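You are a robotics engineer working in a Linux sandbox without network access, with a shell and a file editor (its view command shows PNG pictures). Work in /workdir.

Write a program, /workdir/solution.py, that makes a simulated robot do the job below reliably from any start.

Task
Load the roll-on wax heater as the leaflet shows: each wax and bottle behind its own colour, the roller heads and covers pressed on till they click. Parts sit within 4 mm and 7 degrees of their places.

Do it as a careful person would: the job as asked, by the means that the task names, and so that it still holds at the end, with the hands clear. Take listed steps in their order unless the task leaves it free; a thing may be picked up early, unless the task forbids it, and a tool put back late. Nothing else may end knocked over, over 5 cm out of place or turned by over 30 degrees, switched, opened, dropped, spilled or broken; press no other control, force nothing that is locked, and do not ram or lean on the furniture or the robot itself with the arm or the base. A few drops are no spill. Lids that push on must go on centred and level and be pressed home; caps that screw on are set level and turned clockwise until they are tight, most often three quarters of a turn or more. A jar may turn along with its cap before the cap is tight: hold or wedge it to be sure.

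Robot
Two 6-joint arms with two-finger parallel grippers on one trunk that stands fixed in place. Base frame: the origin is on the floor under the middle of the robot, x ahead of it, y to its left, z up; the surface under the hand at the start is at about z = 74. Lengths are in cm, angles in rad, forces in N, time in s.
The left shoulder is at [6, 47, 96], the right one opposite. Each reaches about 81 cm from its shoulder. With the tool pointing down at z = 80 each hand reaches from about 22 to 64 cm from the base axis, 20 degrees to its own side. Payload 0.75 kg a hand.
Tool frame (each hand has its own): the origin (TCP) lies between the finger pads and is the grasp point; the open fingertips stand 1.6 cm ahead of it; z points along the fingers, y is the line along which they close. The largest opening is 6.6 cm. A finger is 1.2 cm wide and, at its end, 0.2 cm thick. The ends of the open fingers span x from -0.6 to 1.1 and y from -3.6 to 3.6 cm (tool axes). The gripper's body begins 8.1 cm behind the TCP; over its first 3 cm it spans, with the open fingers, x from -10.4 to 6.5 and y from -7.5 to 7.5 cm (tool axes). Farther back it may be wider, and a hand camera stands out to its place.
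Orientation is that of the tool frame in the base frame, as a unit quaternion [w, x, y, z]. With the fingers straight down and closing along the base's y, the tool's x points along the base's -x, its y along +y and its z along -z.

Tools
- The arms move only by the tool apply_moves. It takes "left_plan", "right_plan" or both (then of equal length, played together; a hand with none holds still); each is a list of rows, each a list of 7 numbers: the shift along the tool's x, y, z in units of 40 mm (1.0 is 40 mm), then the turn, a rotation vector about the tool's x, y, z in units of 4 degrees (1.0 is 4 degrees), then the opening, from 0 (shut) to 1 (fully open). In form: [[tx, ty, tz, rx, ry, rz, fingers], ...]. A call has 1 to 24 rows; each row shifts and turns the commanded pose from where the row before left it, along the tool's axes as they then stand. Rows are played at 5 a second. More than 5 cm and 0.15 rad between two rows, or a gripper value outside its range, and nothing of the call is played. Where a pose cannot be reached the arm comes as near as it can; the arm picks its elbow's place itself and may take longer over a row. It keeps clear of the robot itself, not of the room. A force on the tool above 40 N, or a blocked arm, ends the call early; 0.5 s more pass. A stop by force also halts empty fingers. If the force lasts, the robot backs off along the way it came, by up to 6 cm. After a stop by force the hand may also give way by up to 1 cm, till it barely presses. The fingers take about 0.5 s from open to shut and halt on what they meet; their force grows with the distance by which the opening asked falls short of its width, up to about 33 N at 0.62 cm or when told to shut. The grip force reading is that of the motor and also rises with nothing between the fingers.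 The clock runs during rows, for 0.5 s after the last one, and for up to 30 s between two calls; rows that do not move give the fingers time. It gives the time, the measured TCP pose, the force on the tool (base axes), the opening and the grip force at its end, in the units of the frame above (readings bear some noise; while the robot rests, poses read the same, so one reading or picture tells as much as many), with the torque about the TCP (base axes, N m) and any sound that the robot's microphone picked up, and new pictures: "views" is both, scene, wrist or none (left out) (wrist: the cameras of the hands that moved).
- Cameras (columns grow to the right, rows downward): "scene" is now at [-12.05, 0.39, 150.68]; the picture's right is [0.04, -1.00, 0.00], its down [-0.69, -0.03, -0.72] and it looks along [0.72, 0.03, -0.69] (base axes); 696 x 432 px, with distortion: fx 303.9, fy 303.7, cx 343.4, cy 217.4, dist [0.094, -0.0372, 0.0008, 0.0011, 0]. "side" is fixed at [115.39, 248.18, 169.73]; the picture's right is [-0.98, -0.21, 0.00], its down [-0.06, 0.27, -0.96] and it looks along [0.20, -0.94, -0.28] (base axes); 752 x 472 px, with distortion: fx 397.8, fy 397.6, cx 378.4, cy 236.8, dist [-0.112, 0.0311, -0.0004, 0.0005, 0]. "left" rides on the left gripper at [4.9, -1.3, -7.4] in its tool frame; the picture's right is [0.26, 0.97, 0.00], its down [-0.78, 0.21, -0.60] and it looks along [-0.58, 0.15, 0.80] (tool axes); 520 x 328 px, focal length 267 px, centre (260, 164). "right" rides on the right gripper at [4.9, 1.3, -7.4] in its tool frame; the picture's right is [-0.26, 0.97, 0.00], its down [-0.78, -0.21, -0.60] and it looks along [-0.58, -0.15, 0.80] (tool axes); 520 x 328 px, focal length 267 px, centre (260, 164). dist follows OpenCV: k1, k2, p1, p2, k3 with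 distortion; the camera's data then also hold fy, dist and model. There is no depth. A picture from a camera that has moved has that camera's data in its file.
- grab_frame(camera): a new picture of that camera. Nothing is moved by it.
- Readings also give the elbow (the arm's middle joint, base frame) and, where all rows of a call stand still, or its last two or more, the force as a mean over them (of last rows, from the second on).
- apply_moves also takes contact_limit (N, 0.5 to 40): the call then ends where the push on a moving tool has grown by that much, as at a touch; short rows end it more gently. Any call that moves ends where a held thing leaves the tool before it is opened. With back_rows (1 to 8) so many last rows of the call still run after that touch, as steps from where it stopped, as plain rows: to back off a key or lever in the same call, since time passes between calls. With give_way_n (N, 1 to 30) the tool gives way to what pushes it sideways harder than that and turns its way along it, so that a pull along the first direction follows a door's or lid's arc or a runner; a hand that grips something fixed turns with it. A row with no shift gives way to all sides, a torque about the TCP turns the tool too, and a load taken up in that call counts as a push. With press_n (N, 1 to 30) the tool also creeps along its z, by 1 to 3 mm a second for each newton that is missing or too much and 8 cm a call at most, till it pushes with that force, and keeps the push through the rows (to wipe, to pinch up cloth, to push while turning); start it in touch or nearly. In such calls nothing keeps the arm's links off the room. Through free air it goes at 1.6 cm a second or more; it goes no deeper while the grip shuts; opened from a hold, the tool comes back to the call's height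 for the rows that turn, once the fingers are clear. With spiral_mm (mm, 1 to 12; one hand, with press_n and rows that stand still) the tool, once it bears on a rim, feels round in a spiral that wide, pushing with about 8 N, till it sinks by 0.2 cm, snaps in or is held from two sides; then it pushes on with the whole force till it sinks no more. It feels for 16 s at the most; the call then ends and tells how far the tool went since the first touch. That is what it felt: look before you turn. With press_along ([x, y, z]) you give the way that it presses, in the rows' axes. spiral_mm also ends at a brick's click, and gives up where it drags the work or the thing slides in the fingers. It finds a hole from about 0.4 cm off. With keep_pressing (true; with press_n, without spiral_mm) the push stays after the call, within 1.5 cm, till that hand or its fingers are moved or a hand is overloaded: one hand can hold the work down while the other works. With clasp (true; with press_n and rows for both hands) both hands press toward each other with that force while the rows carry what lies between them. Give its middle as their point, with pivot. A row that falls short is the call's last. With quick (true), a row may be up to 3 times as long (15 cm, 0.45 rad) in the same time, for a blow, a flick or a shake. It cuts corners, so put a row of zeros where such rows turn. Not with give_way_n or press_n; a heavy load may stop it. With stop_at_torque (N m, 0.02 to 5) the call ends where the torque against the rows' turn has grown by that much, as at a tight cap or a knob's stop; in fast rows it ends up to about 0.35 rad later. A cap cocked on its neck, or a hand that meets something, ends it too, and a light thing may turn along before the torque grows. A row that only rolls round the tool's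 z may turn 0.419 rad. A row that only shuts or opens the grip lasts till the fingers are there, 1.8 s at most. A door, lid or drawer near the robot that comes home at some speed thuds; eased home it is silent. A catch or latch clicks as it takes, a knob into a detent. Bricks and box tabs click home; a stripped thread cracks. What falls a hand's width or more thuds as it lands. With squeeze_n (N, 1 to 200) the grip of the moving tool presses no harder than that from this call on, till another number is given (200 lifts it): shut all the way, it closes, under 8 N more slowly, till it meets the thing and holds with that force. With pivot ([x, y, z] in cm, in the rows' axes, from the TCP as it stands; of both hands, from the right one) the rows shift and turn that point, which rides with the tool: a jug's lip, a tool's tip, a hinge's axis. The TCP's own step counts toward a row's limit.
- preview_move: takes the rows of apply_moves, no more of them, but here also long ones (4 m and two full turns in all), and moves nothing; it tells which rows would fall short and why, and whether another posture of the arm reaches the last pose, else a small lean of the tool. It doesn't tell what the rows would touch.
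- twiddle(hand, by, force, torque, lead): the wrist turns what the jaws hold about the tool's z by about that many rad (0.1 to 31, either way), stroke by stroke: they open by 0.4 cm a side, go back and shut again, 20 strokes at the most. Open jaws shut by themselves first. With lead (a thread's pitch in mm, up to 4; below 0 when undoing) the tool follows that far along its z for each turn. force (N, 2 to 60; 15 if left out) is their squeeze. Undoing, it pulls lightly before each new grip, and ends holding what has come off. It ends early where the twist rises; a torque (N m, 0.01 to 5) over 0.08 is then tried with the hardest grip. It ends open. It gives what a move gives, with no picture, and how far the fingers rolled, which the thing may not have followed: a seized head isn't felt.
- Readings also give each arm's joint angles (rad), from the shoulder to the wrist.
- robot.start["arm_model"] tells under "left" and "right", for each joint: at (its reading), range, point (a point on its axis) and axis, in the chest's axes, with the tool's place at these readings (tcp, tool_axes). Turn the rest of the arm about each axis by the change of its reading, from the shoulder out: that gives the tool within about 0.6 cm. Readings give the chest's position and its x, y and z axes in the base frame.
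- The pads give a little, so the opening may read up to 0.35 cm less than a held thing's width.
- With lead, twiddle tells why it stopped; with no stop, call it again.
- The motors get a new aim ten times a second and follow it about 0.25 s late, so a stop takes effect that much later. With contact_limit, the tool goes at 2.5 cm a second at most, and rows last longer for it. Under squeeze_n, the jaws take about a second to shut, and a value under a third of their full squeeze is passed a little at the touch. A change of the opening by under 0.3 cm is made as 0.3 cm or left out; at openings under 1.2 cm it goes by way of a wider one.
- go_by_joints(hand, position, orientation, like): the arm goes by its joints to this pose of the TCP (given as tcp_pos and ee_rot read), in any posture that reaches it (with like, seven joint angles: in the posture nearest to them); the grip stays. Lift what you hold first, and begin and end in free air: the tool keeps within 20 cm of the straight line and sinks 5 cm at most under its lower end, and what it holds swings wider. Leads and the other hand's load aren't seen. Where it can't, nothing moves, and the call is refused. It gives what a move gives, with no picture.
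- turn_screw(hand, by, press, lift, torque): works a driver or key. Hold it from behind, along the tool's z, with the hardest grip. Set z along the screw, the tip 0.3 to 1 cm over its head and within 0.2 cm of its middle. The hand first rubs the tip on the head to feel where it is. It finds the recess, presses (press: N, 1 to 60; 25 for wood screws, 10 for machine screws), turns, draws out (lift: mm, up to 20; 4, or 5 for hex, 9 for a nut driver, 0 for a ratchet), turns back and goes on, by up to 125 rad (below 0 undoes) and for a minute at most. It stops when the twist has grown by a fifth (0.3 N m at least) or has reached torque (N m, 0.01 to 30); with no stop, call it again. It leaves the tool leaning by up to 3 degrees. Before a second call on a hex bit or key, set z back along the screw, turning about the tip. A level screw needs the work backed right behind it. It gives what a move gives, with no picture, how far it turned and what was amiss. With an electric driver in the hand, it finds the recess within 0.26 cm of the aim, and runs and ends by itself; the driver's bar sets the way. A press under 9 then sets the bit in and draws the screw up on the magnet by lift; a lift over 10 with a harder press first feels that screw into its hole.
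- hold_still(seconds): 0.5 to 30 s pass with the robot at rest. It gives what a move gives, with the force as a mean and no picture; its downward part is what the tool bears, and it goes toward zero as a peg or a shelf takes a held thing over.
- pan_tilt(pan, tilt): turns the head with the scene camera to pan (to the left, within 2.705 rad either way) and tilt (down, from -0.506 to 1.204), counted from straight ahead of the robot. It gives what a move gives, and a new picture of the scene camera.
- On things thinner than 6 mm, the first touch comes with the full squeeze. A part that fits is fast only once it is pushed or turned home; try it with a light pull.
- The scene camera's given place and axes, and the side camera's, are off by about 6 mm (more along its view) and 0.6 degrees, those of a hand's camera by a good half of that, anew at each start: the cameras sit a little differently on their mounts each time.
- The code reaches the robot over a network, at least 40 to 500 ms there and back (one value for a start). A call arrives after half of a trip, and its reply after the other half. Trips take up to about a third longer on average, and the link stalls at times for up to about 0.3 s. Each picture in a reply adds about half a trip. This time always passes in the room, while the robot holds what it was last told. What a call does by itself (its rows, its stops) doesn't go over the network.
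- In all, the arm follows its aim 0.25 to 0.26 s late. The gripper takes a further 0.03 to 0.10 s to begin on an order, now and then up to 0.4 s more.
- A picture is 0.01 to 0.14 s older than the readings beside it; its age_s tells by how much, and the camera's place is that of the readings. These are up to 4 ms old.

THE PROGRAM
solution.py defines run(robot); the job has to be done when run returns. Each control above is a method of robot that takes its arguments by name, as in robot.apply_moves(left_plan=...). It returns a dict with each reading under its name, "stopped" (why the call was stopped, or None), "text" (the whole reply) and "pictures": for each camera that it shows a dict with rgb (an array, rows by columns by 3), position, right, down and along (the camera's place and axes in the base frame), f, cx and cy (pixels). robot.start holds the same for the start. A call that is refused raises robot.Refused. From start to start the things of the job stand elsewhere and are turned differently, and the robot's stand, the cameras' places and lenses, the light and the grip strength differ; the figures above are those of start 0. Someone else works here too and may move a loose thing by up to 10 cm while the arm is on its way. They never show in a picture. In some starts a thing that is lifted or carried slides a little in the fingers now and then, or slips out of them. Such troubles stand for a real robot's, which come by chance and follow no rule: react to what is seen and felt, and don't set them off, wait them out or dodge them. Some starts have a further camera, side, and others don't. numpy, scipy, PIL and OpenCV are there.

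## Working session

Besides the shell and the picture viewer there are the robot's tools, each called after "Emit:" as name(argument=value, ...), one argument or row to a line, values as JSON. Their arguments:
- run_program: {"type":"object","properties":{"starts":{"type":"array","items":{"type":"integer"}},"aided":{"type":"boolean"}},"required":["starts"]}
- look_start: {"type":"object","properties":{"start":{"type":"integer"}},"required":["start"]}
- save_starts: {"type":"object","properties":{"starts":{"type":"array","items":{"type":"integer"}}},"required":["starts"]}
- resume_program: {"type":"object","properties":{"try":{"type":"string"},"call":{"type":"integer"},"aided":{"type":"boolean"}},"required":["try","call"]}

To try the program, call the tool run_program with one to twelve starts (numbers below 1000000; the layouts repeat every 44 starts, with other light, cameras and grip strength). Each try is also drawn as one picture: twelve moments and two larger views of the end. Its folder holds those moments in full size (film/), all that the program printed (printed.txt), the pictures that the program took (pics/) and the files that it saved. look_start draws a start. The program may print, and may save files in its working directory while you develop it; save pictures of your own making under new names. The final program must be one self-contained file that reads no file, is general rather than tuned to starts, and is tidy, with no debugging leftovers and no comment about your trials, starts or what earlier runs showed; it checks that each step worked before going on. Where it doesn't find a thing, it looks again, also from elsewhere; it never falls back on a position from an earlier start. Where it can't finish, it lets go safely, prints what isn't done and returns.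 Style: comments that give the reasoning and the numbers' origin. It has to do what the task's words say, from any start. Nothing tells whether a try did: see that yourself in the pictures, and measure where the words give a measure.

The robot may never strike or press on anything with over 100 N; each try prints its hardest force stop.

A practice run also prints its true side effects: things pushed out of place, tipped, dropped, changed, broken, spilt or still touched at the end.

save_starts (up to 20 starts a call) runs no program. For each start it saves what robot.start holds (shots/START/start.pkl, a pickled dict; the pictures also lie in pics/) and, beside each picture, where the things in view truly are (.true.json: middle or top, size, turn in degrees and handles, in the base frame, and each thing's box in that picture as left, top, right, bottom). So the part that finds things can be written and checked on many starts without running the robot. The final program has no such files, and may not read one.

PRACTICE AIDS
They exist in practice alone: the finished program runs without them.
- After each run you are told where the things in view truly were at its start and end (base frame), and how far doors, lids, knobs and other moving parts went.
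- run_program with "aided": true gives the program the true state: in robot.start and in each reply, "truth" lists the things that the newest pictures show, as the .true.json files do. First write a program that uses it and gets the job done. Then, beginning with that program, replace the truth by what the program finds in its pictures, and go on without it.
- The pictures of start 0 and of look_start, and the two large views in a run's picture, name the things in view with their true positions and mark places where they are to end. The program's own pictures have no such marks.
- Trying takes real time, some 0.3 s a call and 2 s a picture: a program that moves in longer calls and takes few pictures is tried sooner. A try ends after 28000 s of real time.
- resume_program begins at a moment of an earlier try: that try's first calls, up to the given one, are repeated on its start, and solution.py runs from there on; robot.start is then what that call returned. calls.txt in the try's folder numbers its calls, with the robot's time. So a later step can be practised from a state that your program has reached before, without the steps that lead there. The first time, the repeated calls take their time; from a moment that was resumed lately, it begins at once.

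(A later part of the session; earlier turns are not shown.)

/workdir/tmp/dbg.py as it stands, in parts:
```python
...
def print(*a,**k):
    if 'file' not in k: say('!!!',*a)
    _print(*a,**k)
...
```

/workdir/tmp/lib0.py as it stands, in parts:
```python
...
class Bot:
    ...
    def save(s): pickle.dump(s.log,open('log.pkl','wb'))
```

View /workdir/tmp/ends.png

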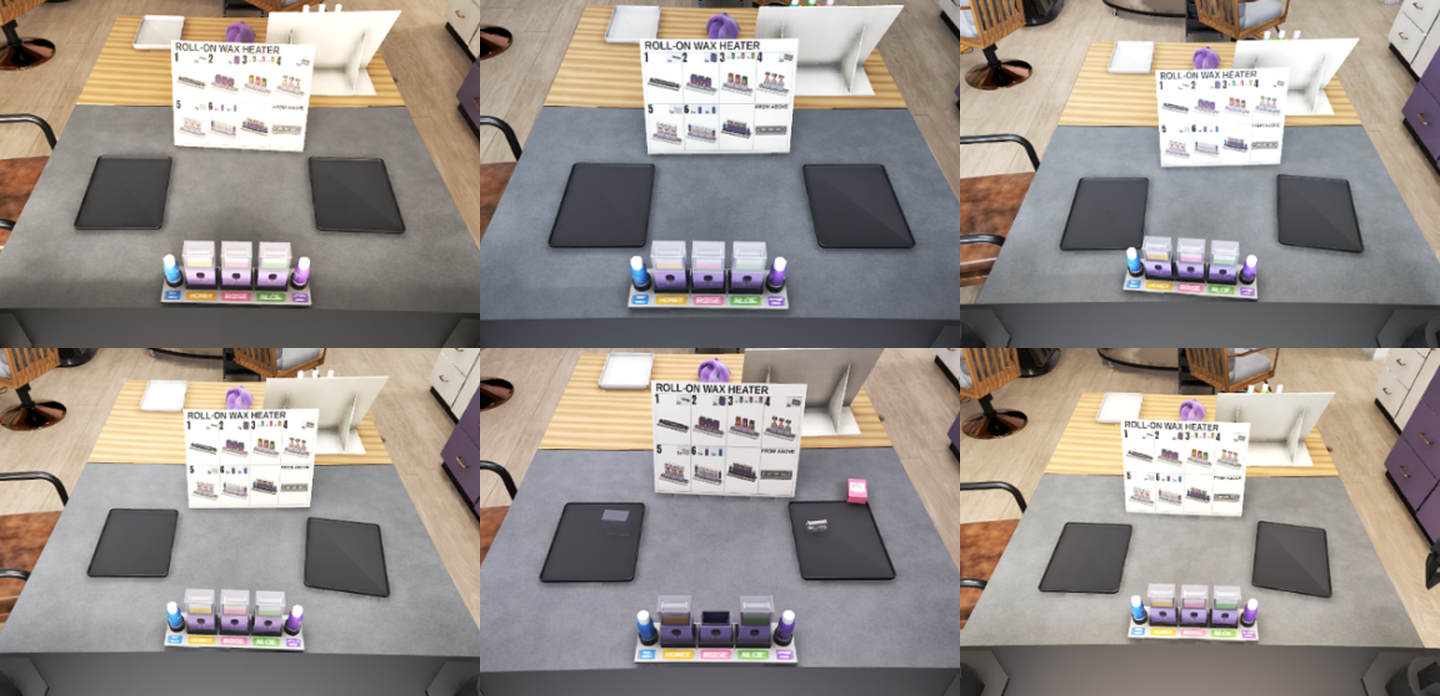

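```bash
cd /workdir && cat src/h_take.py
```

```text
class Grip:
    """How a hand is to take a part: the tool's pose in the part's frame, and the part's width there.

    The fingers open by `spare` a side. `hold` is the part's pose in the tool once they have shut."""

    def __init__(self, hand, tool, width, spare=0.9, hold=None):
        self.hand, self.tool, self.width = hand, tool, width
        self.opening, self.hold = min(width + 2 * spare, WIDEST), hold or tool.inverse()

    def like(self, other):
        """Whether the two close along the same line of the part, the same way round."""
        return other is None or self.hold.R[1] @ other.hold.R[1] > 0.99

    def change(self, other):
        """By how many whole degrees the tool has to turn from the other grip to this one."""
        return 0 if other is None else int(np.degrees(np.linalg.norm(self.tool.twist_from(other.tool)[:3])))


class Taker(Docker):
    """Picks parts up, and stands those on the table that cannot go to their seats as they are."""
    TILTS = (0, -10, 10, -18, 18, -25, 25, -32, 32)

    def setting(self, hand, seat, hold, spare=12, yaws=None):
        """How to turn a part that is held like this on its seat: (cost, yaw), or None.

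        Ahead of the grip, the readings' error in that posture and the true hold are not known yet:
        hence the `spare` degrees for the joints, and a third as many millimetres for the hand.
        `yaws` are given where the hand is there already, so that its present error holds."""
        place, options = self.place_of(seat), []
        for yaw in yaws or seat.kind.yaws:
            tool = place * standing(0, 0, 0, yaw) * hold.inverse()
            error, heights = hand.error if yaws else hand.recalled(tool), (0, max(seat.kind.entry + 3, seat.kind.over + 2))
            if all(hand.leeway(tool.shifted(height * EZ), error) > spare for height in heights):
                beside = [body for body in self.loaded if not (seat.below and body is seat.below.part)]
                room = gap(hand.bodies(tool, seat.kind.opening)[:2], [*beside, self.PLINTH], 2.0)
                if room > 0.15 + spare / 30:
                    # The gripper's long side is best turned away from the other hand, which watches.
                    options.append((8 * (2 - room) + 2 * abs(hand.joints(tool)[5]) + 2 * hand.side * tool.R[1, 0], yaw))
        return min(options, default=None)

    def elbow_room(self, part, grip):
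        """How far, up to 1 cm, the hand stays from other things as it comes in for this grip.

        The arm refuses to come within a centimetre of the robot's plinth, so that counts as nearer."""
        tool = part.pose * grip.tool
        way = [grip.hand.bodies(tool.shifted(-back * tool.R[:, 2]), grip.opening) for back in (0, 3, 7)]
        return min(gap(way[0] + way[1], self.things(part), 1), gap(sum(way, []), [self.PLINTH], 2) - 1)

    def qualms(self, hand, tool):
        """The cost of a grip for each time that one within 3 cm and 12 degrees of it has failed."""
        misses = [tool.twist_from(pose) for other, pose in self.failures if other is hand]
        return 20 * sum(np.linalg.norm(m[3:]) < 3 and np.linalg.norm(m[:3]) < np.radians(12) for m in misses)

    def plan(self, seat, part, before=None):
        """The plainest grip in which a hand can bring a standing part to the seat, or None.

        A tilt about the line of closing brings the wrist nearer at no cost. A tip across that
        line tips the part as the fingers shut, so it is kept for what is out of reach otherwise."""
        kind, options, best = seat.kind, [], (np.inf, None)
        tips = [0] if kind.shape.round else [0, -6, 6, -12, 12, -17, 17, -22, 22, -27, 27]
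        for hand, yaw, tilt, tip in itertools.product([before.hand] if before else self.hands, kind.yaws, self.TILTS, tips):
            grip = Grip(hand, kind.grip(yaw, tilt, tip), kind.thickness, hold=kind.grip(yaw, tilt).inverse())
            tool = part.pose * grip.tool
            if part.pose.lean < 12 and grip.like(before) and hand.reaches(tool, 5) \
                    and hand.reaches(tool.shifted(-4 * tool.R[:, 2])):
                cost = abs(tilt) + 1.5 * abs(tip) + 2 * abs(hand.joints(tool)[5])
                options.append((cost + self.qualms(hand, tool) + grip.change(before), grip))
        for cost, grip in sorted(options, key=lambda o: o[0]):
            if cost > best[0]:
                break
            room = self.elbow_room(part, grip)
            setting = room > 0.3 and self.setting(grip.hand, seat, grip.hold, 9 if before and not grip.change(before) else 12)
            if setting and cost + setting[0] + 30 * (1 - room) < best[0]:
                best = (cost + setting[0] + 30 * (1 - room), grip)
        return best[1]

    @staticmethod
    def turns_left(shape, R):
        """How many quarter turns about a line of closing a part in this attitude is from standing."""
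        if abs(R[2, 2]) > 0.7:
            return 0 if R[2, 2] > 0 else 2
        return 1 if shape.size[np.argmin(np.abs(R[2, :2]))] < WIDEST - 0.5 else 1.9

    def headroom(self, tool):
        """How far the gripper's body, which begins 8.1 cm behind the TCP, is above the trays' rims."""
        points = gripper_shape(WIDEST).hull
        return tool.carry(points[points[:, 2] < -8])[:, 2].min() - self.RIMS

    def benches(self, hand):
        """Bare table: in the 40 cm wide aisle that the dock came from, and nearer than the trays."""
        return [np.array([x, y, TABLE]) for x, y in (
            (42, self.aisle + 13 * hand.side), (42, self.aisle), (29, 29 * hand.side), (29, 39 * hand.side))]

    def awkwardness(self, part, pose):
        """What it would cost to stand a part up from this pose, coming from over its top end.

        The gripper can lean 36 degrees with its long side down, and 57 with its camera down."""
        if pose.lean < 45:
            return 0
        # A cover on its broad side has to go by way of its narrow one, so it is rolled instead.
        end = 0 if part.shape.clear and abs(pose.R[2, 1]) > 0.7 else 2
        heading, cost = turn(EZ, np.degrees(np.arctan2(*pose.R[1::-1, end]))), 0
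        for R in (turn(EY, 36) @ DOWN, turn(EY, 57) @ turn(EZ, 180) @ DOWN):
            tool = Pose(Body(part.shape, pose).middle, heading @ R)
            cost += min([2 * max(20 - hand.leeway(tool), 0) for hand in self.hands if hand.reaches(tool, 4)
                         and gap(hand.bodies(tool, WIDEST)[:2], self.things(part), 2) == 2], default=60)
        return cost

    def landing(self, hand, part, hold):
        """Where to put down a part that is held like this: (cost, its pose there), or None.

        A squat part need not be turned all the way: from 28 degrees it falls upright by itself.
        If the grip allows no attitude of rest, the part is put down as it hangs from an upright tool."""
        shape, options, best = part.shape, [], (np.inf, None)
        leaning = [turn(EX, lean) for lean in (-28, 28) if shape.size[2] < 1.3 * shape.size[1]]
        rests = [R @ turn(EZ, end) for R in shape.rests + leaning for end in range(0, 360, 90 if shape.round else 180)]
        for R, cost in [*zip(rests, itertools.repeat(0)), (DOWN @ hold.R, 600)]:
            tool = shape.resting(R, self.HOME.p) * hold.inverse()
            tilt, headroom = 180 - tool.lean, self.headroom(tool)
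            if abs(tool.R[2, 1]) > 0.26 or tilt > 92 or headroom < 0.3:
                continue
            cost += 150 * self.turns_left(shape, R) + 30 * (0.7 < R[2, 2] < 0.99) + tilt ** 2 / 200 + 10 * max(2 - headroom, 0)
            for (rank, bench), yaw in itertools.product(enumerate(self.benches(hand)), range(0, 360, 30)):
                pose = shape.resting(turn(EZ, yaw) @ R, bench)
                leeway = min(hand.leeway((pose * hold.inverse()).shifted(height * EZ)) for height in (0, 6))
                # A standing part gains nothing by coming back to where it was.
                idle = part.pose.lean < 30 and np.linalg.norm(bench - part.pose.p) < 6
                if leeway > 3:
                    options.append((cost + 4 * rank + 2 * max(20 - leeway, 0) + 40 * idle, pose))
        for cost, pose in sorted(options, key=lambda o: o[0]):
            if cost >= best[0]:
                break
            cost += self.awkwardness(part, pose)
            if cost < best[0] and gap([Body(shape, pose)], self.things(part), 3.5) == 3.5 \
                    and gap(hand.bodies(pose * hold.inverse(), WIDEST)[:2], [*self.things(part), self.PLINTH], 2) == 2:
                best = (cost, pose)
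        return best[1] and best

    @staticmethod
    def grasps(part, axis, R):
        """Where a tool that is turned like this in a part's frame can shut along one of its axes:
        (cost, width, TCP). Among close neighbours it comes less far down, or takes it near an end."""
        shape = part.shape
        length, shoulder = shape.size[0], shape.blocks[0, 5]
        if shape.size[axis] > WIDEST - 0.6:
            # A hand piece is too long for the fingers, but the collar on its shoulders is not.
            # Their last 1.4 cm come down beside it, up against the shoulders.
            lead = min(R[2] @ corner for z in (1.7, 0.3) for corner in finger_corners(0, 1, z))
            point = (0, 0.5 * part.pose.R[2, 1] - R[1] @ (0.35, 0, 1.7), shoulder - lead)
            return [(40 + 40 * max(R[2, 2], -0.4), (length + 5.8) / 2, point)] if not shape.clear and R[2, 2] < 0.15 else []
        points = [(0, (0, 0, shoulder / 2)), (2, (0, 0, 0.8 * shoulder)), (12, (0, 0, shoulder - 0.4))]
        if part.pose.lean < 30 and not shape.round:
            points += [(cost + 10, (x, 0, z)) for cost, (_, _, z) in points for x in (0.9 - length / 2, length / 2 - 0.9)]
        return [(cost, shape.size[axis], np.where(np.arange(3) == axis, shape.size[2] / 2 * EZ, point) - R @ (0.35, 0, 1.1))
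                for cost, point in points]

    def plan_move(self, part, before=None):
        """The grip that brings a part to a bench nearest to standing, however it lies; or None."""
        shape, options, tried, best = part.shape, [], set(), (np.inf, None)
        for axis, sign, tilt in itertools.product(range(2 + shape.clear), (1, -1), range(-60, 61, 6)):
            closing = sign * part.pose.R[:, axis]
            if abs(closing[2]) > 0.5:
                continue
            ahead = turn(closing, tilt) @ unit(closing * closing[2] - EZ)
            R = np.c_[np.cross(closing, ahead), closing, ahead]
            for cost, width, point in self.grasps(part, axis, part.pose.R.T @ R):
                tool = Pose(part.pose.carry(point), R)
                tool = tool.shifted(max(TABLE + 0.5 - (tool.p + fingertip(R, width + 1))[2], 0) * EZ)
                for hand, spare in itertools.product([before.hand] if before else self.hands, (0.9, 0.45)):
                    grip = Grip(hand, part.pose.inverse() * tool, width, spare)
                    if grip.like(before) and all(hand.reaches(tool.shifted(-back * ahead), 1 if before else 4) for back in (0, 5)):
                        options.append((cost + tilt ** 2 / 170 + 50 * (width + 1.6 - grip.opening) + 2 * self.qualms(hand, tool), grip))
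        for cost, grip in sorted(options, key=lambda o: o[0]):
            # No single turn gains more than a quarter.
            if cost + 150 * np.ceil(max(self.turns_left(shape, part.pose.R) - 1, 0)) > best[0]:
                break
            # Of the grips that differ only in where they take hold, the plainest that has room will do.
            key = (grip.hand, *grip.tool.R.round(2).flat)
            room = key not in tried and self.headroom(part.pose * grip.tool) > 0.3 and self.elbow_room(part, grip)
            if room > 0.1 and (before or grip.hand.reaches(self.lookout(part, grip))):
                tried.add(key)
                landing = self.landing(grip.hand, part, grip.hold)
                if landing and cost + landing[0] + 30 * (1 - room) < best[0]:
                    best = (cost + landing[0] + 30 * (1 - room), grip)
        return best[1]

    @staticmethod
    def way_back(tool, top):
        """The shift back along the tool's axis that brings the fingertips to the height `top`."""
        return (top - (tool.p + fingertip(tool.R))[2]) / abs(tool.R[2, 2]) * -tool.R[:, 2]

    def lookout(self, part, grip):
        """The first look at a part is from above all loose things, in case one has been moved."""
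        tool = part.pose * grip.tool
        way = self.way_back(tool, max(TRAY + 13, part.corners[:, 2].max() + 2.5))
        return self.raised(grip.hand, tool.shifted(way * min(1, 14 / np.linalg.norm(way))), 2.5)

    def seize(self, part, grip, plan):
        """Picks a part up. `plan` renews the grip for what its camera shows."""
        hand, tool = grip.hand, part.pose * grip.tool
        if gap(hand.bodies(tool), self.other(hand).bodies(), 8) < 8:
            self.park(self.other(hand))
        hand.fingers = 1
        self.confirm(hand, self.travel(hand, self.lookout(part, grip), views="wrist"), part)
        for attempt in range(5):
            grip = plan(grip)
            if grip is None:
                raise Trouble("the part is out of reach or hemmed in")
            # The next ones are from where the fingertips are 1 cm above its top.
            tool = part.pose * grip.tool
            way = self.way_back(tool, part.corners[:, 2].max() + 1)
            self.confirm(hand, hand.settle(tool.shifted(way), tool.R[:, 2], views="wrist"), part)
            tool = part.pose * grip.tool
            miss = tool.shifted(way).twist_from(hand.pose)
            if np.linalg.norm(miss[3:]) < min(0.7, 0.2 + (grip.opening - grip.width) / 3 + 0.1 * attempt) \
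                    and np.linalg.norm(miss[:3]) < np.radians(3 + attempt) and hand.reaches(tool, -2):
                break
        else:
            raise Trouble("the hand did not come to rest over the part")
        hand.fingers, hand.across, hand.hold = grip.opening / WIDEST, grip.width, grip.hold
        # Near the table a fingertip may come down on a tray's rim; it is then deep enough.
        if hand.meets(tool.shifted(0.7 * way), tool, stride=1.0, contact_limit=14) and hand.pose.p[2] > tool.p[2] + 0.9:
            raise Trouble("the fingers met something on their way down")
        tip = abs((grip.hold * grip.tool).R[2, 1])
        if tip > 0.01:
            # The hand tips the part about its foot, loosely, so that the foot stays on the tray.
            # The outstretched arm sinks as it turns back, by some 6 % of the grip's height.
            hand.fingers = (grip.width + 0.35) / WIDEST
            foot = part.pose.p + (grip.width / 2 * tip + 0.06 * grip.tool.p[2]) * EZ
            hand.go(Pose(foot - tool.R @ hand.hold.p, tool.R), stride=0.5, squeeze_n=4)
        hand.grip(0, squeeze_n=200)
        if not hand.grips:
            part.astray = True
            raise Trouble(f"the fingers missed the part (opening {hand.width:.1f} cm)")
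        self.loose.remove(part)
        hand.held = part
        hand.go(self.raised(hand, hand.pose, 2.5), stride=1.5)
        self.check_grip(hand)

    def check_grip(self, hand):
        if not hand.grips:
            raise Trouble(f"the part has left the fingers (opening {hand.width:.1f} cm)")

    def set_down(self, hand):
        """Puts the held part on a bench, upright if the grip allows; it is then to be looked at anew."""
        part = hand.held
        landing = self.landing(hand, part, hand.hold)
        if landing is None:
            raise Trouble("there is no place to put the part down")

        def tool(height):
            return landing[1].shifted(height * EZ) * hand.hold.inverse()

        self.park(self.other(hand))
        self.carry(hand, self.raised(hand, tool(0), 2.5))
        self.check_grip(hand)
        hand.settle(tool(1.5), -EZ)
        hand.meets(tool(-0.6), stride=0.5, contact_limit=8)
        hand.grip(WIDEST)
        hand.held, part.pose, part.astray = None, landing[1], True
        self.loose.append(part)
        hand.go(self.raised(hand, hand.pulled_in(hand.pose.shifted(-3 * hand.pose.R[:, 2] + EZ)), 2.5), stride=1.0)

    def plan_tow(self, part, width):
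        """How to draw a part 9 cm toward a bench over bare table: (hand, tool, shift), or None.

        The tool leans away from the shoulder for reach, or against the way for room."""
        points, benches = part.pose.carry(part.shape.hull), np.array(sum(map(self.benches, self.hands), []))
        top = np.r_[points[points[:, 2] > points[:, 2].max() - 0.4, :2].mean(0), points[:, 2].max()]
        others, options, best = [*self.things(part), self.PLINTH], [], (np.inf, None)
        for heading in range(0, 360, 15):
            way = turn(EZ, heading) @ (9, 0, 0)
            gain = np.linalg.norm(benches - top, axis=1).min() - np.linalg.norm(benches - top - way, axis=1).min()
            gaps = [gap([Body(part.shape, part.pose.shifted(share * way))], others, 2) for share in (0, 0.3, 0.6, 1)]
            # The trays begin 38 cm ahead, on either side of the aisle.
            bare = all(x < 35 or abs(y - self.aisle) < 17 for x, y, _ in (top, top + way / 2, top + way))
            if gain > 2 and bare and min(gaps) > gaps[0] - 0.3 and gaps[-1] > 0.5:
                for hand, against, tilt, roll in itertools.product(self.hands, (0, 1), range(0, 50, 4), (0, 180)):
                    R = turn(EZ, heading + 180 if against else hand.facing(top)) @ turn(EY, -tilt) @ turn(EZ, roll) @ DOWN
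                    options.append((tilt - 4 * gain - 8 * gaps[1], hand, Pose(top - fingertip(R), R), way))
        for cost, hand, tool, way in sorted(options, key=lambda o: o[0]):
            if cost >= best[0]:
                break
            stops = [tool.shifted(4 * EZ), tool, tool.shifted(way), tool.shifted(way + 5 * EZ)]
            if all(hand.reaches(pose, 4) for pose in stops) and self.headroom(tool) > 1:
                room = min(gap(hand.bodies(pose, width), others, 1.3) for pose in stops)
                if room > 0.4 and cost + 60 * (1.3 - room) < best[0]:
                    best = (cost + 60 * (1.3 - room), (hand, tool, way))
        return best[1]

    def tow(self, part, width=1.2):
        """Draws a part into the open with the fingertips pressing on its top; gives whether it could.

        This reaches farther than a grip, needs less room, and works however the part lies."""
        plan = self.plan_tow(part, width)
        if plan:
            hand, tool, way = plan
            self.park(self.other(hand))
            hand.fingers = width / WIDEST
            self.travel(hand, tool.shifted(4 * EZ))
            hand.steady(tool.shifted(1.5 * EZ))
            part.pose = part.pose.shifted(way)
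            hand.go(*(tool.shifted(share * way) for share in np.linspace(0, 1, 7)), push=-6 * EZ, stride=0.7)
            hand.go(tool.shifted(way + 5 * EZ), stride=1.5)
        return bool(plan)

    def take(self, seat):
        """Picks up a part for this seat and gives the hand, or None if none is to be had.

        A part that has fallen or is hemmed in, or else a neighbour of it, is first moved to a bench."""
        for _ in range(8):
            self.find_strays(seat.kind.shape)
            parts = sorted((body for body in self.loose if body.shape is seat.kind.shape), key=lambda b: b.pose.p[0])
            # One that lies askew in the seat has to go first.
            parts = [body for body in parts if np.linalg.norm((body.middle - self.place_of(seat).p)[:2]) < 3] or parts
            neighbours = [body for body in self.loose if body not in parts and gap([body], parts, 3) < 3]
            ways = [(part, partial(self.plan, seat, part), True) for part in parts] \
                + [(part, partial(self.plan_move, part), False) for part in parts + neighbours]
            for part, plan, ready in ways:
                if grip := plan():
                    break
            else:
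                # What seems out of reach may have been seen amiss, so it is looked at anew.
                for part in parts:
                    part.astray = True
                if any(map(self.tow, parts)):
                    continue
                return None
            tool = part.pose * grip.tool
            try:
                self.seize(part, grip, plan)
            except Trouble:
                self.failures.append((grip.hand, tool))
                raise
            if ready:
                return grip.hand
            self.set_down(grip.hand)
        return None
```

```bash
cd /workdir && python3 - <<'E'
from PIL import Image, ImageDraw
import json
d='runs/054_start7449/pics/'
ns=['206_right','207_right','217_right','220_right','222_right','295_right','296_right','311_scene','317_right']
W=Image.new('RGB',(520*3,328*3))
for i,n in enumerate(ns):
    im=Image.open(d+n+'.png').convert('RGB')
    if 'scene' not in n: im=im.rotate(180)
    im=im.resize((520,328)); ImageDraw.Draw(im).text((5,5),n,fill='yellow'); W.paste(im,(520*(i%3),328*(i//3)))
    j=json.load(open(d+n+'.json')); print(n,j['position'],j['along'])
W.save('tmp/a.png')
E
awk 'NR>=185 && NR<=205 || NR>=268 && NR<=292' runs/054_start7449/calls.txt | tr '\n' ';'; cat src/f_table.py
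```

```text
206_right [54.42, -43.68, 96.99] [0.1039, 0.5743, -0.8121]
207_right [54.36, -43.96, 95.08] [0.15, 0.5594, -0.8153]
217_right [45.56, -38.28, 105.4] [0.398, -0.166, -0.9022]
220_right [56.99, -34.35, 96.55] [-0.179, -0.5827, -0.7927]
222_right [56.89, -34.03, 95.2] [-0.1728, -0.5894, -0.7891]
295_right [64.45, -43.99, 95.76] [0.4006, 0.5721, -0.7157]
296_right [65.12, -43.66, 94.32] [0.3906, 0.5797, -0.7152]
311_scene [-12.8, -0.02, 149.53] [0.6199, -0.0008, -0.7847]
317_right [42.64, -13.97, 105.43] [0.4475, -0.1636, -0.8792]
185 595.1 s apply_moves;186 600.7 s apply_moves;187 605.7 s apply_moves;188 608.6 s apply_moves;189 608.7 s grab_frame;190 613.0 s apply_moves;191 616.5 s apply_moves;192 619.3 s apply_moves;193 621.5 s apply_moves;194 622.6 s apply_moves;195 624.6 s apply_moves;196 626.9 s apply_moves;197 627.0 s grab_frame;198 631.5 s apply_moves;199 632.9 s apply_moves;200 634.3 s apply_moves;201 635.8 s apply_moves;202 637.2 s apply_moves;203 638.6 s apply_moves;204 640.0 s apply_moves;205 641.3 s apply_moves;268 797.4 s apply_moves;269 801.0 s apply_moves;270 802.6 s apply_moves;271 805.0 s apply_moves;272 808.1 s apply_moves;273 812.7 s apply_moves;274 817.2 s apply_moves;275 822.3 s apply_moves;276 825.8 s apply_moves;277 829.6 s apply_moves;278 835.9 s apply_moves;279 840.2 s apply_moves;280 845.8 s apply_moves;281 852.1 s apply_moves;282 856.3 s apply_moves;283 864.4 s apply_moves;284 868.5 s apply_moves;285 871.5 s apply_moves;286 874.3 s apply_moves;287 875.7 s apply_moves;288 877.4 s apply_moves;289 882.5 s apply_moves;290 884.8 s apply_moves;291 888.0 s apply_moves;292 888.1 s grab_frame;

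# ------------------------------------------------------------------ the table
class Kind:
    """A kind of part. Heights count from its foot.

    tips: how far down the fingertips come. They take it across its thickness, and stay above
    what receives it.
    rest: how high it sits on what receives it. entry: how far above that it first meets it.
    over: how far above that it is clear of all that it has to pass on the way."""

    def __init__(self, name, shape, tips, rest, entry, over=0, clicks=False):
        self.name, self.shape, self.tips, self.rest = name, shape, tips, rest
        self.entry, self.over, self.clicks, self.thickness = entry, max(over, entry), clicks, shape.size[1]
        # The fingers thicken outward, so among neighbours they open by no more than 9 mm a side.
        self.opening = self.thickness + 1.8
        self.yaws = range(0, 360, 30 if shape.round else 180)

    @lru_cache(maxsize=None)
    def grip(self, yaw, tilt, tip=0):
        """The tool in the part's frame: tilted about the line of closing, tipped across it."""
        R = turn(EZ, yaw) @ turn(EX, tip) @ turn(EY, tilt) @ DOWN
        return Pose((0, 0, self.tips - fingertip(turn(EY, tilt) @ DOWN)[2]), R)


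class Seat:
    """A place in or on a receiver: the dock, or the part in the seat `below`.

    It is filled only once that seat is, and the one that it shuts in (`after`)."""

    def __init__(self, name, kind, below=None, at=(0, 0), after=None):
        self.name, self.kind, self.below, self.after = name, kind, below, after or below
        self.offset, self.part, self.done = Pose((*at, kind.rest)), None, False
        self.foot = self.offset.p + (below.foot if below else 0)
        # Of the work on it: the hand, its reading at the seat, and the other hand's poses for watching.
        self.hand = self.reading = self.posts = None


def leaflet():
    """All seats in the leaflet's order. Within a step, the parts nearer in their tray come first."""
    piece = Kind("hand piece", piece_shape(), 5.0, PLATE, RIM - PLATE)
    head = Kind("roller head", head_shape(), 0.3, 9.8, 1.0, clicks=True)
    cover = Kind("cover", cover_shape(), 3.0, 7.8, 0.7, over=5.4, clicks=True)
    pieces = {wax: Seat(f"{wax} hand piece", piece, at=SOCKETS[wax]) for wax in WAXES}
    cartridges = {wax: Seat(f"{wax} cartridge", Kind("cartridge", cartridge_shape(wax), 8.4, FLOOR, 8.5 - FLOOR),
                            pieces[wax]) for wax in ("aloe", "honey", "rose")}
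    heads = {wax: Seat(f"{wax} roller head", head, cartridges[wax]) for wax in WAXES[::-1]}
    covers = [Seat(f"{wax} cover", cover, pieces[wax], after=heads[wax]) for wax in WAXES[::-1]]
    bottles = [Seat(f"{colour} bottle", Kind("bottle", bottle_shape(colour), 4.2, PLATE, RIM - PLATE), at=at)
               for colour, at in RINGS.items()]
    return [*pieces.values(), *cartridges.values(), *heads.values(), *covers, *bottles]


class Table:
    """What stands where, and the ways of the hands through it."""
    PLINTH = Body(plinth_shape(), Pose((6, 0, TABLE)))
    # The trays themselves are not modelled: a hand in free air stays above their rims.
    RIMS = TABLE + 1.2

    def __init__(self, robot):
        self.robot = robot
        self.hands = [Hand(robot, name) for name in ("left", "right")]
        for hand in self.hands:
            hand.calibrate(robot.start["pictures"][hand.name])
        self.seats, self.loose, self.dock, self.aisle = leaflet(), [], None, 0
        self.failures = []

    @contextmanager
    def reported(self, step):
        """Ends a step that goes wrong, and says why."""
        try:
            yield
        except (Trouble, self.robot.Refused) as trouble:
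            print(f"{step}: {trouble}")

    def other(self, hand):
        return self.hands[hand is self.hands[0]]

    @property
    def loaded(self):
        """The dock and the parts on it."""
        return ([self.dock] if self.dock else []) + [seat.part for seat in self.seats if seat.part]

    def things(self, *without):
        return [body for body in self.loaded + self.loose if body not in without]

    def place_of(self, seat):
        return (seat.below.part if seat.below else self.dock).pose * seat.offset

    def room(self, hand, pose, others=None):
        """How far a hand at this pose is from all things and from the other hand, or from `others`."""
        own = hand.bodies(pose)
        others = self.other(hand).bodies() if others is None else others
        lowest = min(body.pose.carry(body.shape.hull)[:, 2].min() for body in own)
        return gap(own, [*self.things(), self.PLINTH, *others], min(lowest - self.RIMS, 5))

    def raised(self, hand, pose, room, way=EZ, others=()):
        """The pose, moved along `way` till the hand has this much room."""
        for height in np.arange(0, 22, 0.5):
            higher = hand.pulled_in(pose.shifted(height * way))
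            if self.room(hand, higher, others) >= room:
                break
        return higher

    def travel(self, hand, goal, **options):
        """Brings a hand to a pose in free air, by the least detour that keeps 2.5 cm from everything.

        A detour goes up, or to the hand's own side, which is away from the other hand."""
        hand.catch_up()
        hand.error = hand.recalled(goal)
        start, goal = hand.as_true(hand.aim), hand.pulled_in(goal)
        # The goal was chosen before this error was known, which can shift a joint by 10 degrees.
        if -12 < hand.leeway(goal) < 0 and self.room(hand, hand.nearest(goal)) > 2:
            goal = hand.nearest(goal)
        least = min(2.5, self.room(hand, start) - 0.2, self.room(hand, goal) - 0.2)
        routes = []
        for rise, aside in [(None, 0), *sorted(itertools.product((0, 3, 6, 10, 15), (0, 4, 9)), key=sum)]:
            route = [goal]
            if rise is not None:
                top = max(start.p[2], goal.p[2]) + rise
                route[:0] = [hand.pulled_in(pose.shifted((0, aside * hand.side, top - pose.p[2]))) for pose in (start, goal)]
            if not all(hand.reaches(pose, -3) for pose in route):
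                continue
            spare = 0
            for pose in (pose for a, b in zip([start] + route, route) for pose in hand.between(a, b, 2.5)):
                # Only the first and last 4 cm may be as tight as the ends are.
                at_end = min(np.linalg.norm(pose.p - end.p) for end in (start, goal)) < 4
                spare = min(spare, self.room(hand, pose) - (least if at_end else 2.5))
                if spare < -1.2:
                    break
            routes.append((spare, route))
            if spare == 0:
                break
        spare, route = max(routes, key=lambda r: r[0], default=(-np.inf, None))
        if spare < -1.2:
            raise Trouble(f"the {hand.name} hand has no free way")
        return hand.go(*route, **options)

    def carry(self, hand, goal):
        """Travels with a part, which is kept low till 14 cm from the goal so that it cannot fall far.

        The way has a centimetre more of room than others, for the arm's sag under the load."""
        hand.catch_up()
        steps = [hand.as_true(hand.aim)]
        for pose in hand.between(steps[0], goal, 2.5):
            pose = self.raised(hand, pose.shifted((steps[-1].p[2] - pose.p[2]) * EZ), 3.5)
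            if np.linalg.norm((pose.p - goal.p)[:2]) < 14 or not hand.reaches(pose) or self.room(hand, pose) < 3.5:
                break
            rise = pose.p[2] - steps[-1].p[2]
            steps += [steps[-1].shifted(rise * EZ), pose] if rise > 0.7 else [pose]
        if steps[1:]:
            hand.go(*steps[1:])
        self.travel(hand, goal)

    def park(self, hand):
        """Beside its own shoulder a hand is out of the other's way and of the head camera's view."""
        place = Pose((24, 52 * hand.side, 100), DOWN)
        if np.linalg.norm(hand.pose.p - place.p) > 3:
            self.travel(hand, place)
```

View /workdir/tmp/a.png

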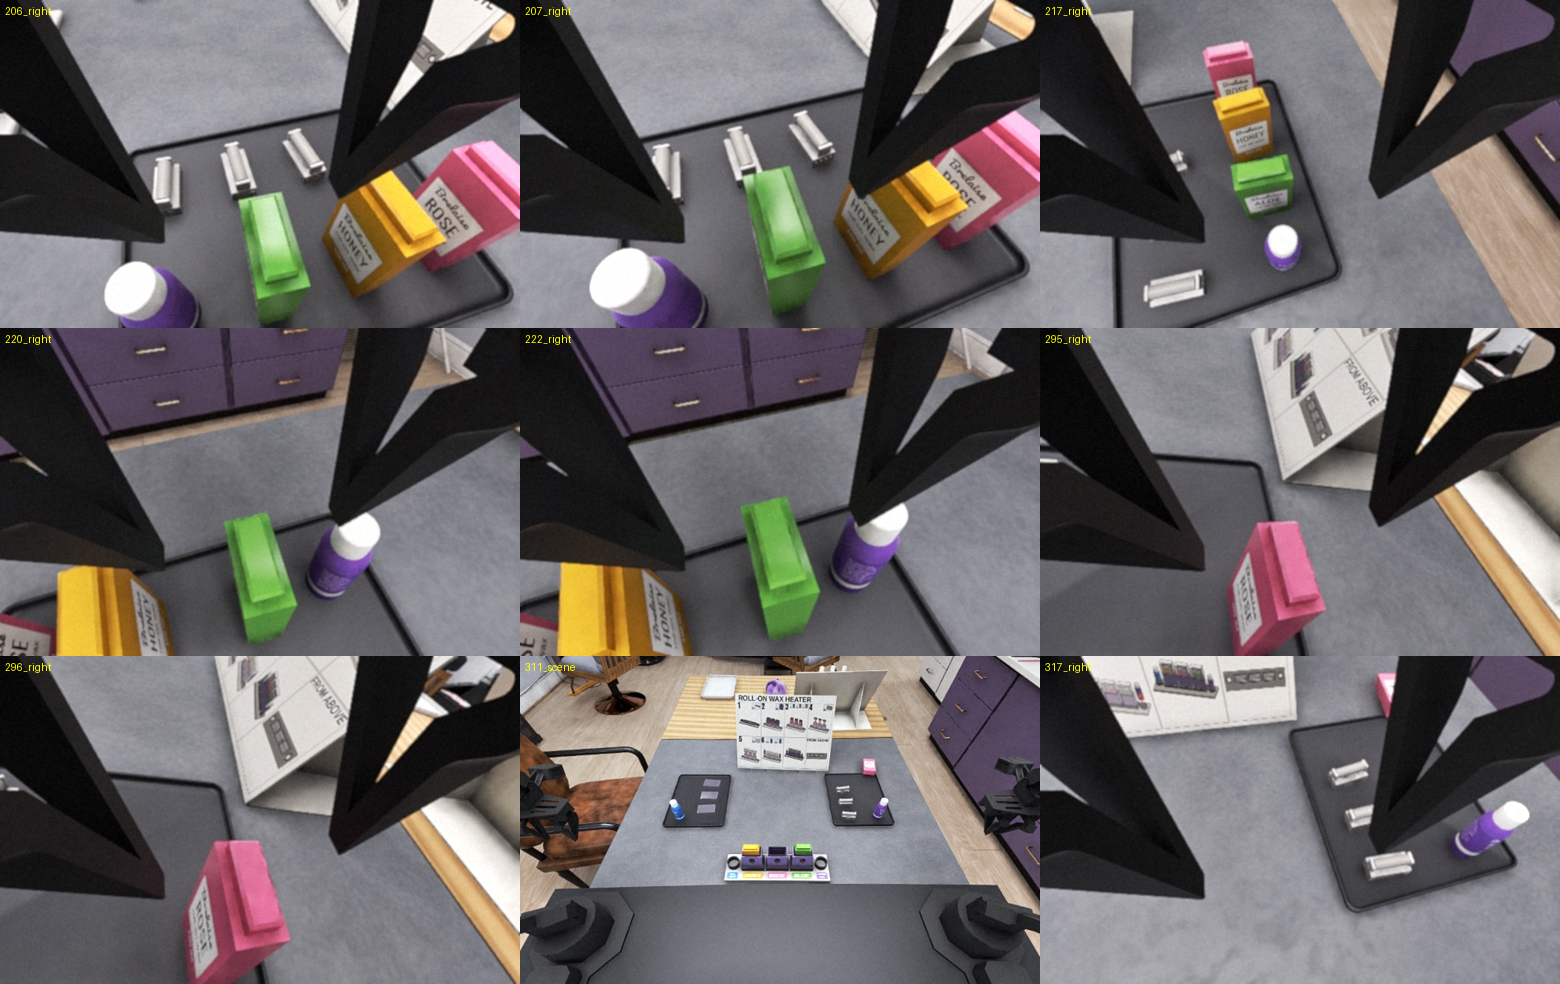

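```bash
cd /workdir && cat src/g_survey.py; cat tmp/rp.py; sed -n '/def put/,/^    def /p' src/i_load.py
```

```text
class Surveyor(Table):
    """Finds the dock and the loose parts."""
    STANDING = sigmas(0.2, 10, 2, 0.1)

    def find_dock(self):
        """Finds the dock to a centimetre, wherever it stands between the trays or before them."""
        for hand in self.hands:
            self.park(hand)
        shape = dock_shape([(seat.kind.shape, seat.foot) for seat in self.seats if seat.part])
        dock = self.dock_from_head(shape) or self.dock_from_hands(shape)
        if dock is None:
            raise Trouble("the dock is not to be seen")
        self.move_load(standing(*dock.pose.p[:2], TABLE, dock.pose.yaw))

    @staticmethod
    def spot(view, shape, places):
        """The likeliest pose of the dock, at any yaw, within 15 cm of one of these places."""
        tries = [seek(view, shape, [standing(x, y, TABLE, yaw) for yaw in range(0, 360, 6)], 15) for x, y in places]
        return max(tries, key=lambda body: body.edges + 0.3 * body.colours)

    def dock_from_head(self, shape):
        """The head camera shows the whole table at once. A stand without a head refuses to turn it."""
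        with suppress(self.robot.Refused):
            for pan, tilt in ((0, 0.9), (0.2, 1.05), (-0.2, 0.75)):
                picture = self.robot.pan_tilt(pan=pan, tilt=tilt)["pictures"]["scene"]
                view = View(picture, Pose(picture["position"]), sigmas(0.6, 0.6, 0.6, 0.6))
                dock = self.spot(view, shape, itertools.product((32, 52), (-8, 12)))
                if dock.support > 0.5 and dock.edges > 0.2:
                    return dock
        return None

    def dock_from_hands(self, shape):
        """From 44 cm a hand's camera shows most of the dock past the fingers.

        Its turn is known only to some degrees, but its place to millimetres: so the pictures of
        both hands are fitted together."""
        last = [self.dock.pose.p[:2]] if self.dock else []
        for place in [*last, (52, 4), (32, 0), (48, 17), (48, -12)]:
            sightings = []
            for hand in (hand for hand in self.hands if not hand.held):
                target, hand.fingers = np.r_[place, TABLE], 1
                pose = hand.aimed(target, hand.facing(target), 60, 44, 15)
                view = hand.view(self.travel(hand, self.raised(hand, pose, 3), views="wrist"))
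                self.park(hand)
                dock = self.spot(view, shape, [place])
                dock.spread = sigmas(0.05, 10, 5, 0.03)
                fit([view], [dock], blurs=(5, 3.5, 2.3, 1.5, 1))
                if rate(view, dock, ()):
                    sightings.append((view, dock))
            if sightings:
                best = max((dock for _, dock in sightings), key=merit)
                views = []
                for view, dock in sightings:
                    if np.linalg.norm(dock.corners - best.corners, axis=1).max() < 9:
                        view.frame = best.pose * dock.pose.inverse() * view.frame
                        views.append(view)
                fit(views, [best])
                return best
        return None

    def move_load(self, pose):
        """Takes note that the dock, with all that is on it, now stands at this pose."""
        self.dock = self.dock or Body(dock_shape(), pose)
        change = pose * self.dock.pose.inverse()
        for body in self.loaded:
            body.pose = body.prior = pose if body is self.dock else change * body.pose

    def missing(self):
        """For each shape, how many loose parts the open seats still ask for."""
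        wanted = Counter(seat.kind.shape for seat in self.seats if not seat.part)
        return wanted - Counter(body.shape for body in self.loose)

    def survey(self):
        """Finds the loose parts.

        From the head, parts in a row hide each other, so the hands look down on them: at places
        13 cm apart, which is the width of the view between the fingers. If that leaves parts
        missing or faint, they look again from between these places, and at the table's near half."""
        found = []
        for x, first, azimuth in ((55, 5, 0), (58, 11, 12), (40, 2, -12), (30, 22, 0)):
            for hand in self.hands:
                for y in range(first, 56, 13):
                    target = np.array([x, y * hand.side + 2, TRAY + 4])
                    pose = hand.pulled_in(hand.aimed(target, azimuth * hand.side, 66, 32))
                    found += self.look_down(hand, self.raised(hand, pose, 3))
                self.park(hand)
            # What only looks like a part, such as a lamp mirrored in a cover, seldom does so twice.
            trust = {body: body.score + 0.08 * any(
                other is not body and other.shape is body.shape and clash(body, other) for other in found) for body in found}
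            self.loose = []
            for body in sorted(found, key=trust.get, reverse=True):
                if self.missing()[body.shape] and not any(clash(body, other) for other in self.things()):
                    self.loose.append(body)
            if not self.missing() and min(map(trust.get, self.loose)) > 0.65:
                break
        # The dock stands in an aisle between the two trays.
        ys = np.array([body.pose.p[1] for body in self.loose]) - self.dock.pose.p[1]
        self.aisle = self.dock.pose.p[1] + (ys[ys > 0].min(initial=32) + ys[ys < 0].max(initial=-32)) / 2

    def look_down(self, hand, pose):
        """The loose parts in a picture from this pose, placed by what it shows of the hand's errors."""
        view = hand.view(self.travel(hand, pose, views="wrist"))
        anchors = []
        if Trace(view, self.dock, self.loaded).weight.sum() > 100:
            if lock(view, self.loaded, reach=4) > 0.55:
                anchors = [Body(self.dock.shape, self.dock.pose, sigmas(0.1, 0.7, 0.8, 0.05))]
            else:
                view.frame = view.prior
        shapes = {seat.kind.shape: None for seat in self.seats if not seat.part}
        middle = view.ground(view.centre, TRAY)[0]
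        for _ in range(2):
            before = view.frame
            found = detect(view, shapes, middle, 30, self.loaded)
            for body in found:
                body.spread = self.STANDING
            # That the parts stand upright on one level shows how the hand truly leans.
            fit([view], found + anchors, blurs=(3, 2, 1.3, 1))
            if np.linalg.norm(view.frame.twist_from(before)[:3]) < np.radians(1.5):
                break
        if anchors or len(found) >= 3:
            hand.learn(view)
        return found

    def confirm(self, hand, reply, part):
        """Brings a loose part and its neighbours up to date, or marks those astray that have gone."""
        view = hand.view(reply)
        group = [body for body in self.loose if body is part or np.linalg.norm(body.pose.p - part.pose.p) < 16
                 and Trace(view, body, self.things()).weight.sum() > 12]
        seen = refind(view, group, self.things(*group), self.STANDING)
        found = seen[group.index(part)].real
        for old, new in zip(group, seen):
            # A neighbour may be half hidden, so it takes more to call it gone.
            old.astray = not new.real and (old is part or new.shown > 30 and new.score < 0.3)
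            if found and new.real:
                old.pose = old.prior = new.pose
        if any(body.astray for body in group):
            raise Trouble("a part is no longer where it was")
        hand.learn(view)

    def find_strays(self, wanted):
        """Looks for each part that has gone astray, and for one of the wanted shape if none is known."""
        for stray in [body for body in self.loose if body.astray]:
            self.search(stray)
        if not any(body.shape is wanted for body in self.loose):
            self.search(Body(wanted, Pose((45, self.aisle, TABLE))))

    def search(self, stray):
        """Looks over the table for a part in any attitude, beginning where it was last.

        A second sweep looks between the places of the first, and from the side."""
        if stray in self.loose:
            self.loose.remove(stray)
        last, looks, tried = stray.middle[:2], [], []
        for xs, first, azimuth in (((25, 40, 55, 66), -52, 0), ((32, 47, 60), -45, 25)):
            places = sorted(itertools.product(xs, range(first, 53, 13)), key=lambda p: np.linalg.norm(p - last))
            looks += [(x, y, azimuth) for x, y in [last, *places]]
        for x, y, azimuth in looks:
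            hand = self.hands[int(y < 0)]
            self.park(self.other(hand))
            hand.fingers = 1
            pose = hand.aimed(np.array([x, y, TRAY + 2]), -azimuth * hand.side, 70, 31, 5)
            pose = self.raised(hand, hand.pulled_in(pose), 3)
            if not hand.reaches(pose):
                continue
            with self.reported("looking for a part"):
                view = self.righted(hand, self.travel(hand, pose, views="wrist"))
                middle = view.ground(view.centre, TABLE + 0.2)[0]
                for guess in detect(view, [stray.shape], middle, 26, self.things(), fallen=True):
                    # The leaflet, with its pictures of the parts, closes the aisle from 70 cm on.
                    printed = guess.middle[0] > 68 and abs(guess.middle[1] - self.aisle) < 22
                    if not printed and all(np.linalg.norm((*guess.middle, azimuth) - place) > 2.5 for place in tried):
                        tried.append(np.r_[guess.middle, azimuth])
                        if part := self.inspect(guess, stray):
                            return self.loose.append(part)

    def righted(self, hand, reply):
        """A picture of this hand, set right by the known things if it shows enough of them."""
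        view = hand.view(reply)
        known = [body for body in self.things() if not body.astray and Trace(view, body, self.things()).weight.sum() > 15]
        if len(known) > 1 or self.dock in known:
            if lock(view, known, self.things(*known), reach=3.5) > 0.55:
                hand.learn(view)
                view.prior, view.spread = view.frame, sigmas(1, 1, 0.25, 0.25)
            else:
                view.frame = view.prior
        return view

    def inspect(self, guess, stray):
        """The part that two close pictures from different sides show at this guess, or None."""
        views, target, guess.astray = [], guess.middle, True
        hand = self.hands[int(target[1] < 0)]
        self.park(self.other(hand))
        hand.fingers = 1
        self.loose.append(guess)
        try:
            for side in (1, -1):
                for off, elevation, distance in itertools.product(
                        (45, 30, 15, 0, 70), (55, 45, 35, 70), np.arange(17 + guess.shape.size[2] / 2, 27.5)):
                    pose = hand.aimed(target, hand.facing(target) + side * off, elevation, distance, 8)
                    if hand.reaches(pose, 3) and self.room(hand, pose, ()) > 2.5:
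                        views.append(self.righted(hand, self.travel(hand, pose, views="wrist")))
                        break
        finally:
            self.loose.remove(guess)
        part = views and examine(views, guess.shape, np.r_[target[:2], TABLE + 0.2], self.things())
        if not part or not part.real or any(clash(part, other) for other in self.things(self.dock)):
            return None
        if part.shape.clear and part.pose.R[:, 2] @ stray.pose.R[:, 2] < 0:
            # A cover looks the same from both ends, so what was last known of it decides.
            part.pose = part.pose * Pose(part.shape.size[2] * EZ, turn(EX, 180))
        return part
exec(open('/workdir/tmp/dev.py').read())
def replay(run,seat):
    W,log=restored(run,seat)
    t,S=eval(open(f'/workdir/runs/{run}/state_{seat}.txt').read())
    idx=[i for i,r in enumerate(log) if r.get('time')==t]
    class Replay:
        def __init__(s): s.i=idx[-1]+1 if idx else 0; s.Refused=Exception
        def __getattr__(s,n):
            def f(**k):
                while log[s.i]['call']!=n: s.i+=1
                r=log[s.i]; s.i+=1; s.last=r; return r
            return f
    W.robot=Replay()
    for h in W.hands: h.robot=W.robot
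    return W,log
oldv=Hand.view
def v(h,r=None):
    h.lastview=oldv(h,r); return h.lastview
Hand.view=v
def f2(v): return '['+' '.join('%.2f'%x for x in np.ravel(v))+']'
def tw(t): return 'r'+f2(np.degrees(t[:3]))+' p'+f2(t[3:])
def seat_of(W,name): return [x for x in W.seats if x.name==name.replace('_',' ')][0]
def world(run,seat):
    src=open('/workdir/tmp/dbg.py').read(); a=src.index('def restore('); b=src.index('STATE=None')
    g=dict(globals(),JOB=Job); exec(src[a:b],g)
    t,S=eval(open(f'/workdir/runs/{run}/state_{seat}.txt').read())
    st=dict(pickle.load(open('/workdir/shots/0/start.pkl','rb')))
    for n,h in zip(('left','right'),S['hands']):
        q=Rotation.from_matrix(h[-1][1]).as_quat(); st[n+'_tcp_pos']=h[-1][0]; st[n+'_ee_rot']=[q[3],*q[:3]]
    return g['restore'](Dummy(st),S)
    def put(self, hand, seat):
        """Brings the held part into its seat and lets go of it."""
        kind, part = seat.kind, hand.held

        def way_round(spare, yaws=None):
            setting = self.setting(hand, seat, hand.hold, spare, yaws)
            if setting is None:
                raise Trouble(f"the {kind.name} cannot be brought to its seat in this grip")
            return setting[1]

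        def tool(height=0):
            return self.place_of(seat) * standing(0, 0, height, yaw) * hand.hold.inverse()

        yaw = way_round(2)
        first = self.raised(hand, tool(kind.over + 1), 2.5)
        seat.hand, seat.reading, hand.clicked = hand, hand.as_read(tool()), False
        seat.posts = self.posts(self.other(hand), self.place_of(seat).p + (kind.entry + 1) * EZ,
                                hand.bodies(tool(), WIDEST) + hand.bodies(first))
        # A hand that has taken its part in the aisle stands where the watcher is to go, so it goes first.
        if hand.side * (hand.pose.p[1] - self.aisle) < 17:
            self.park(self.other(hand))
        else:
            self.take_post(seat)
        self.carry(hand, first)
        for attempt in range(4):
            # The part may have slid in the fingers, so that the arm no longer reaches the seat with it.
            self.sight(seat)
            way_round(-1, [yaw])
            # Under a load the arm sags by up to 2 cm. That is trimmed away up here, clear of all rims.
            hand.steady(hand.pulled_in(tool(first.p[2] - tool().p[2])))
            if self.enter(seat, tool, attempt > 0) and self.push_in(seat, tool):
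                break
            if seat.below and self.sticks(seat):
                self.press(hand, tool(), 35, by_height=not kind.clicks)
                break
            hand.go(hand.pulled_in(hand.pose.shifted((first.p[2] - hand.pose.p[2]) * EZ)), stride=1.0)
        else:
            raise Trouble(f"the {kind.name} does not go in")
        # If it has slid in the fingers, it is higher than they tell, never lower than its seat.
        part.pose = hand.pose * hand.hold
        part.pose = part.pose.shifted(max(self.place_of(seat).p[2] - part.pose.p[2], 0) * EZ)
        seat.reading = hand.read
        hand.grip(kind.opening)
        hand.held, seat.part = None, part

    def enter(self, seat, tool, careful):
```

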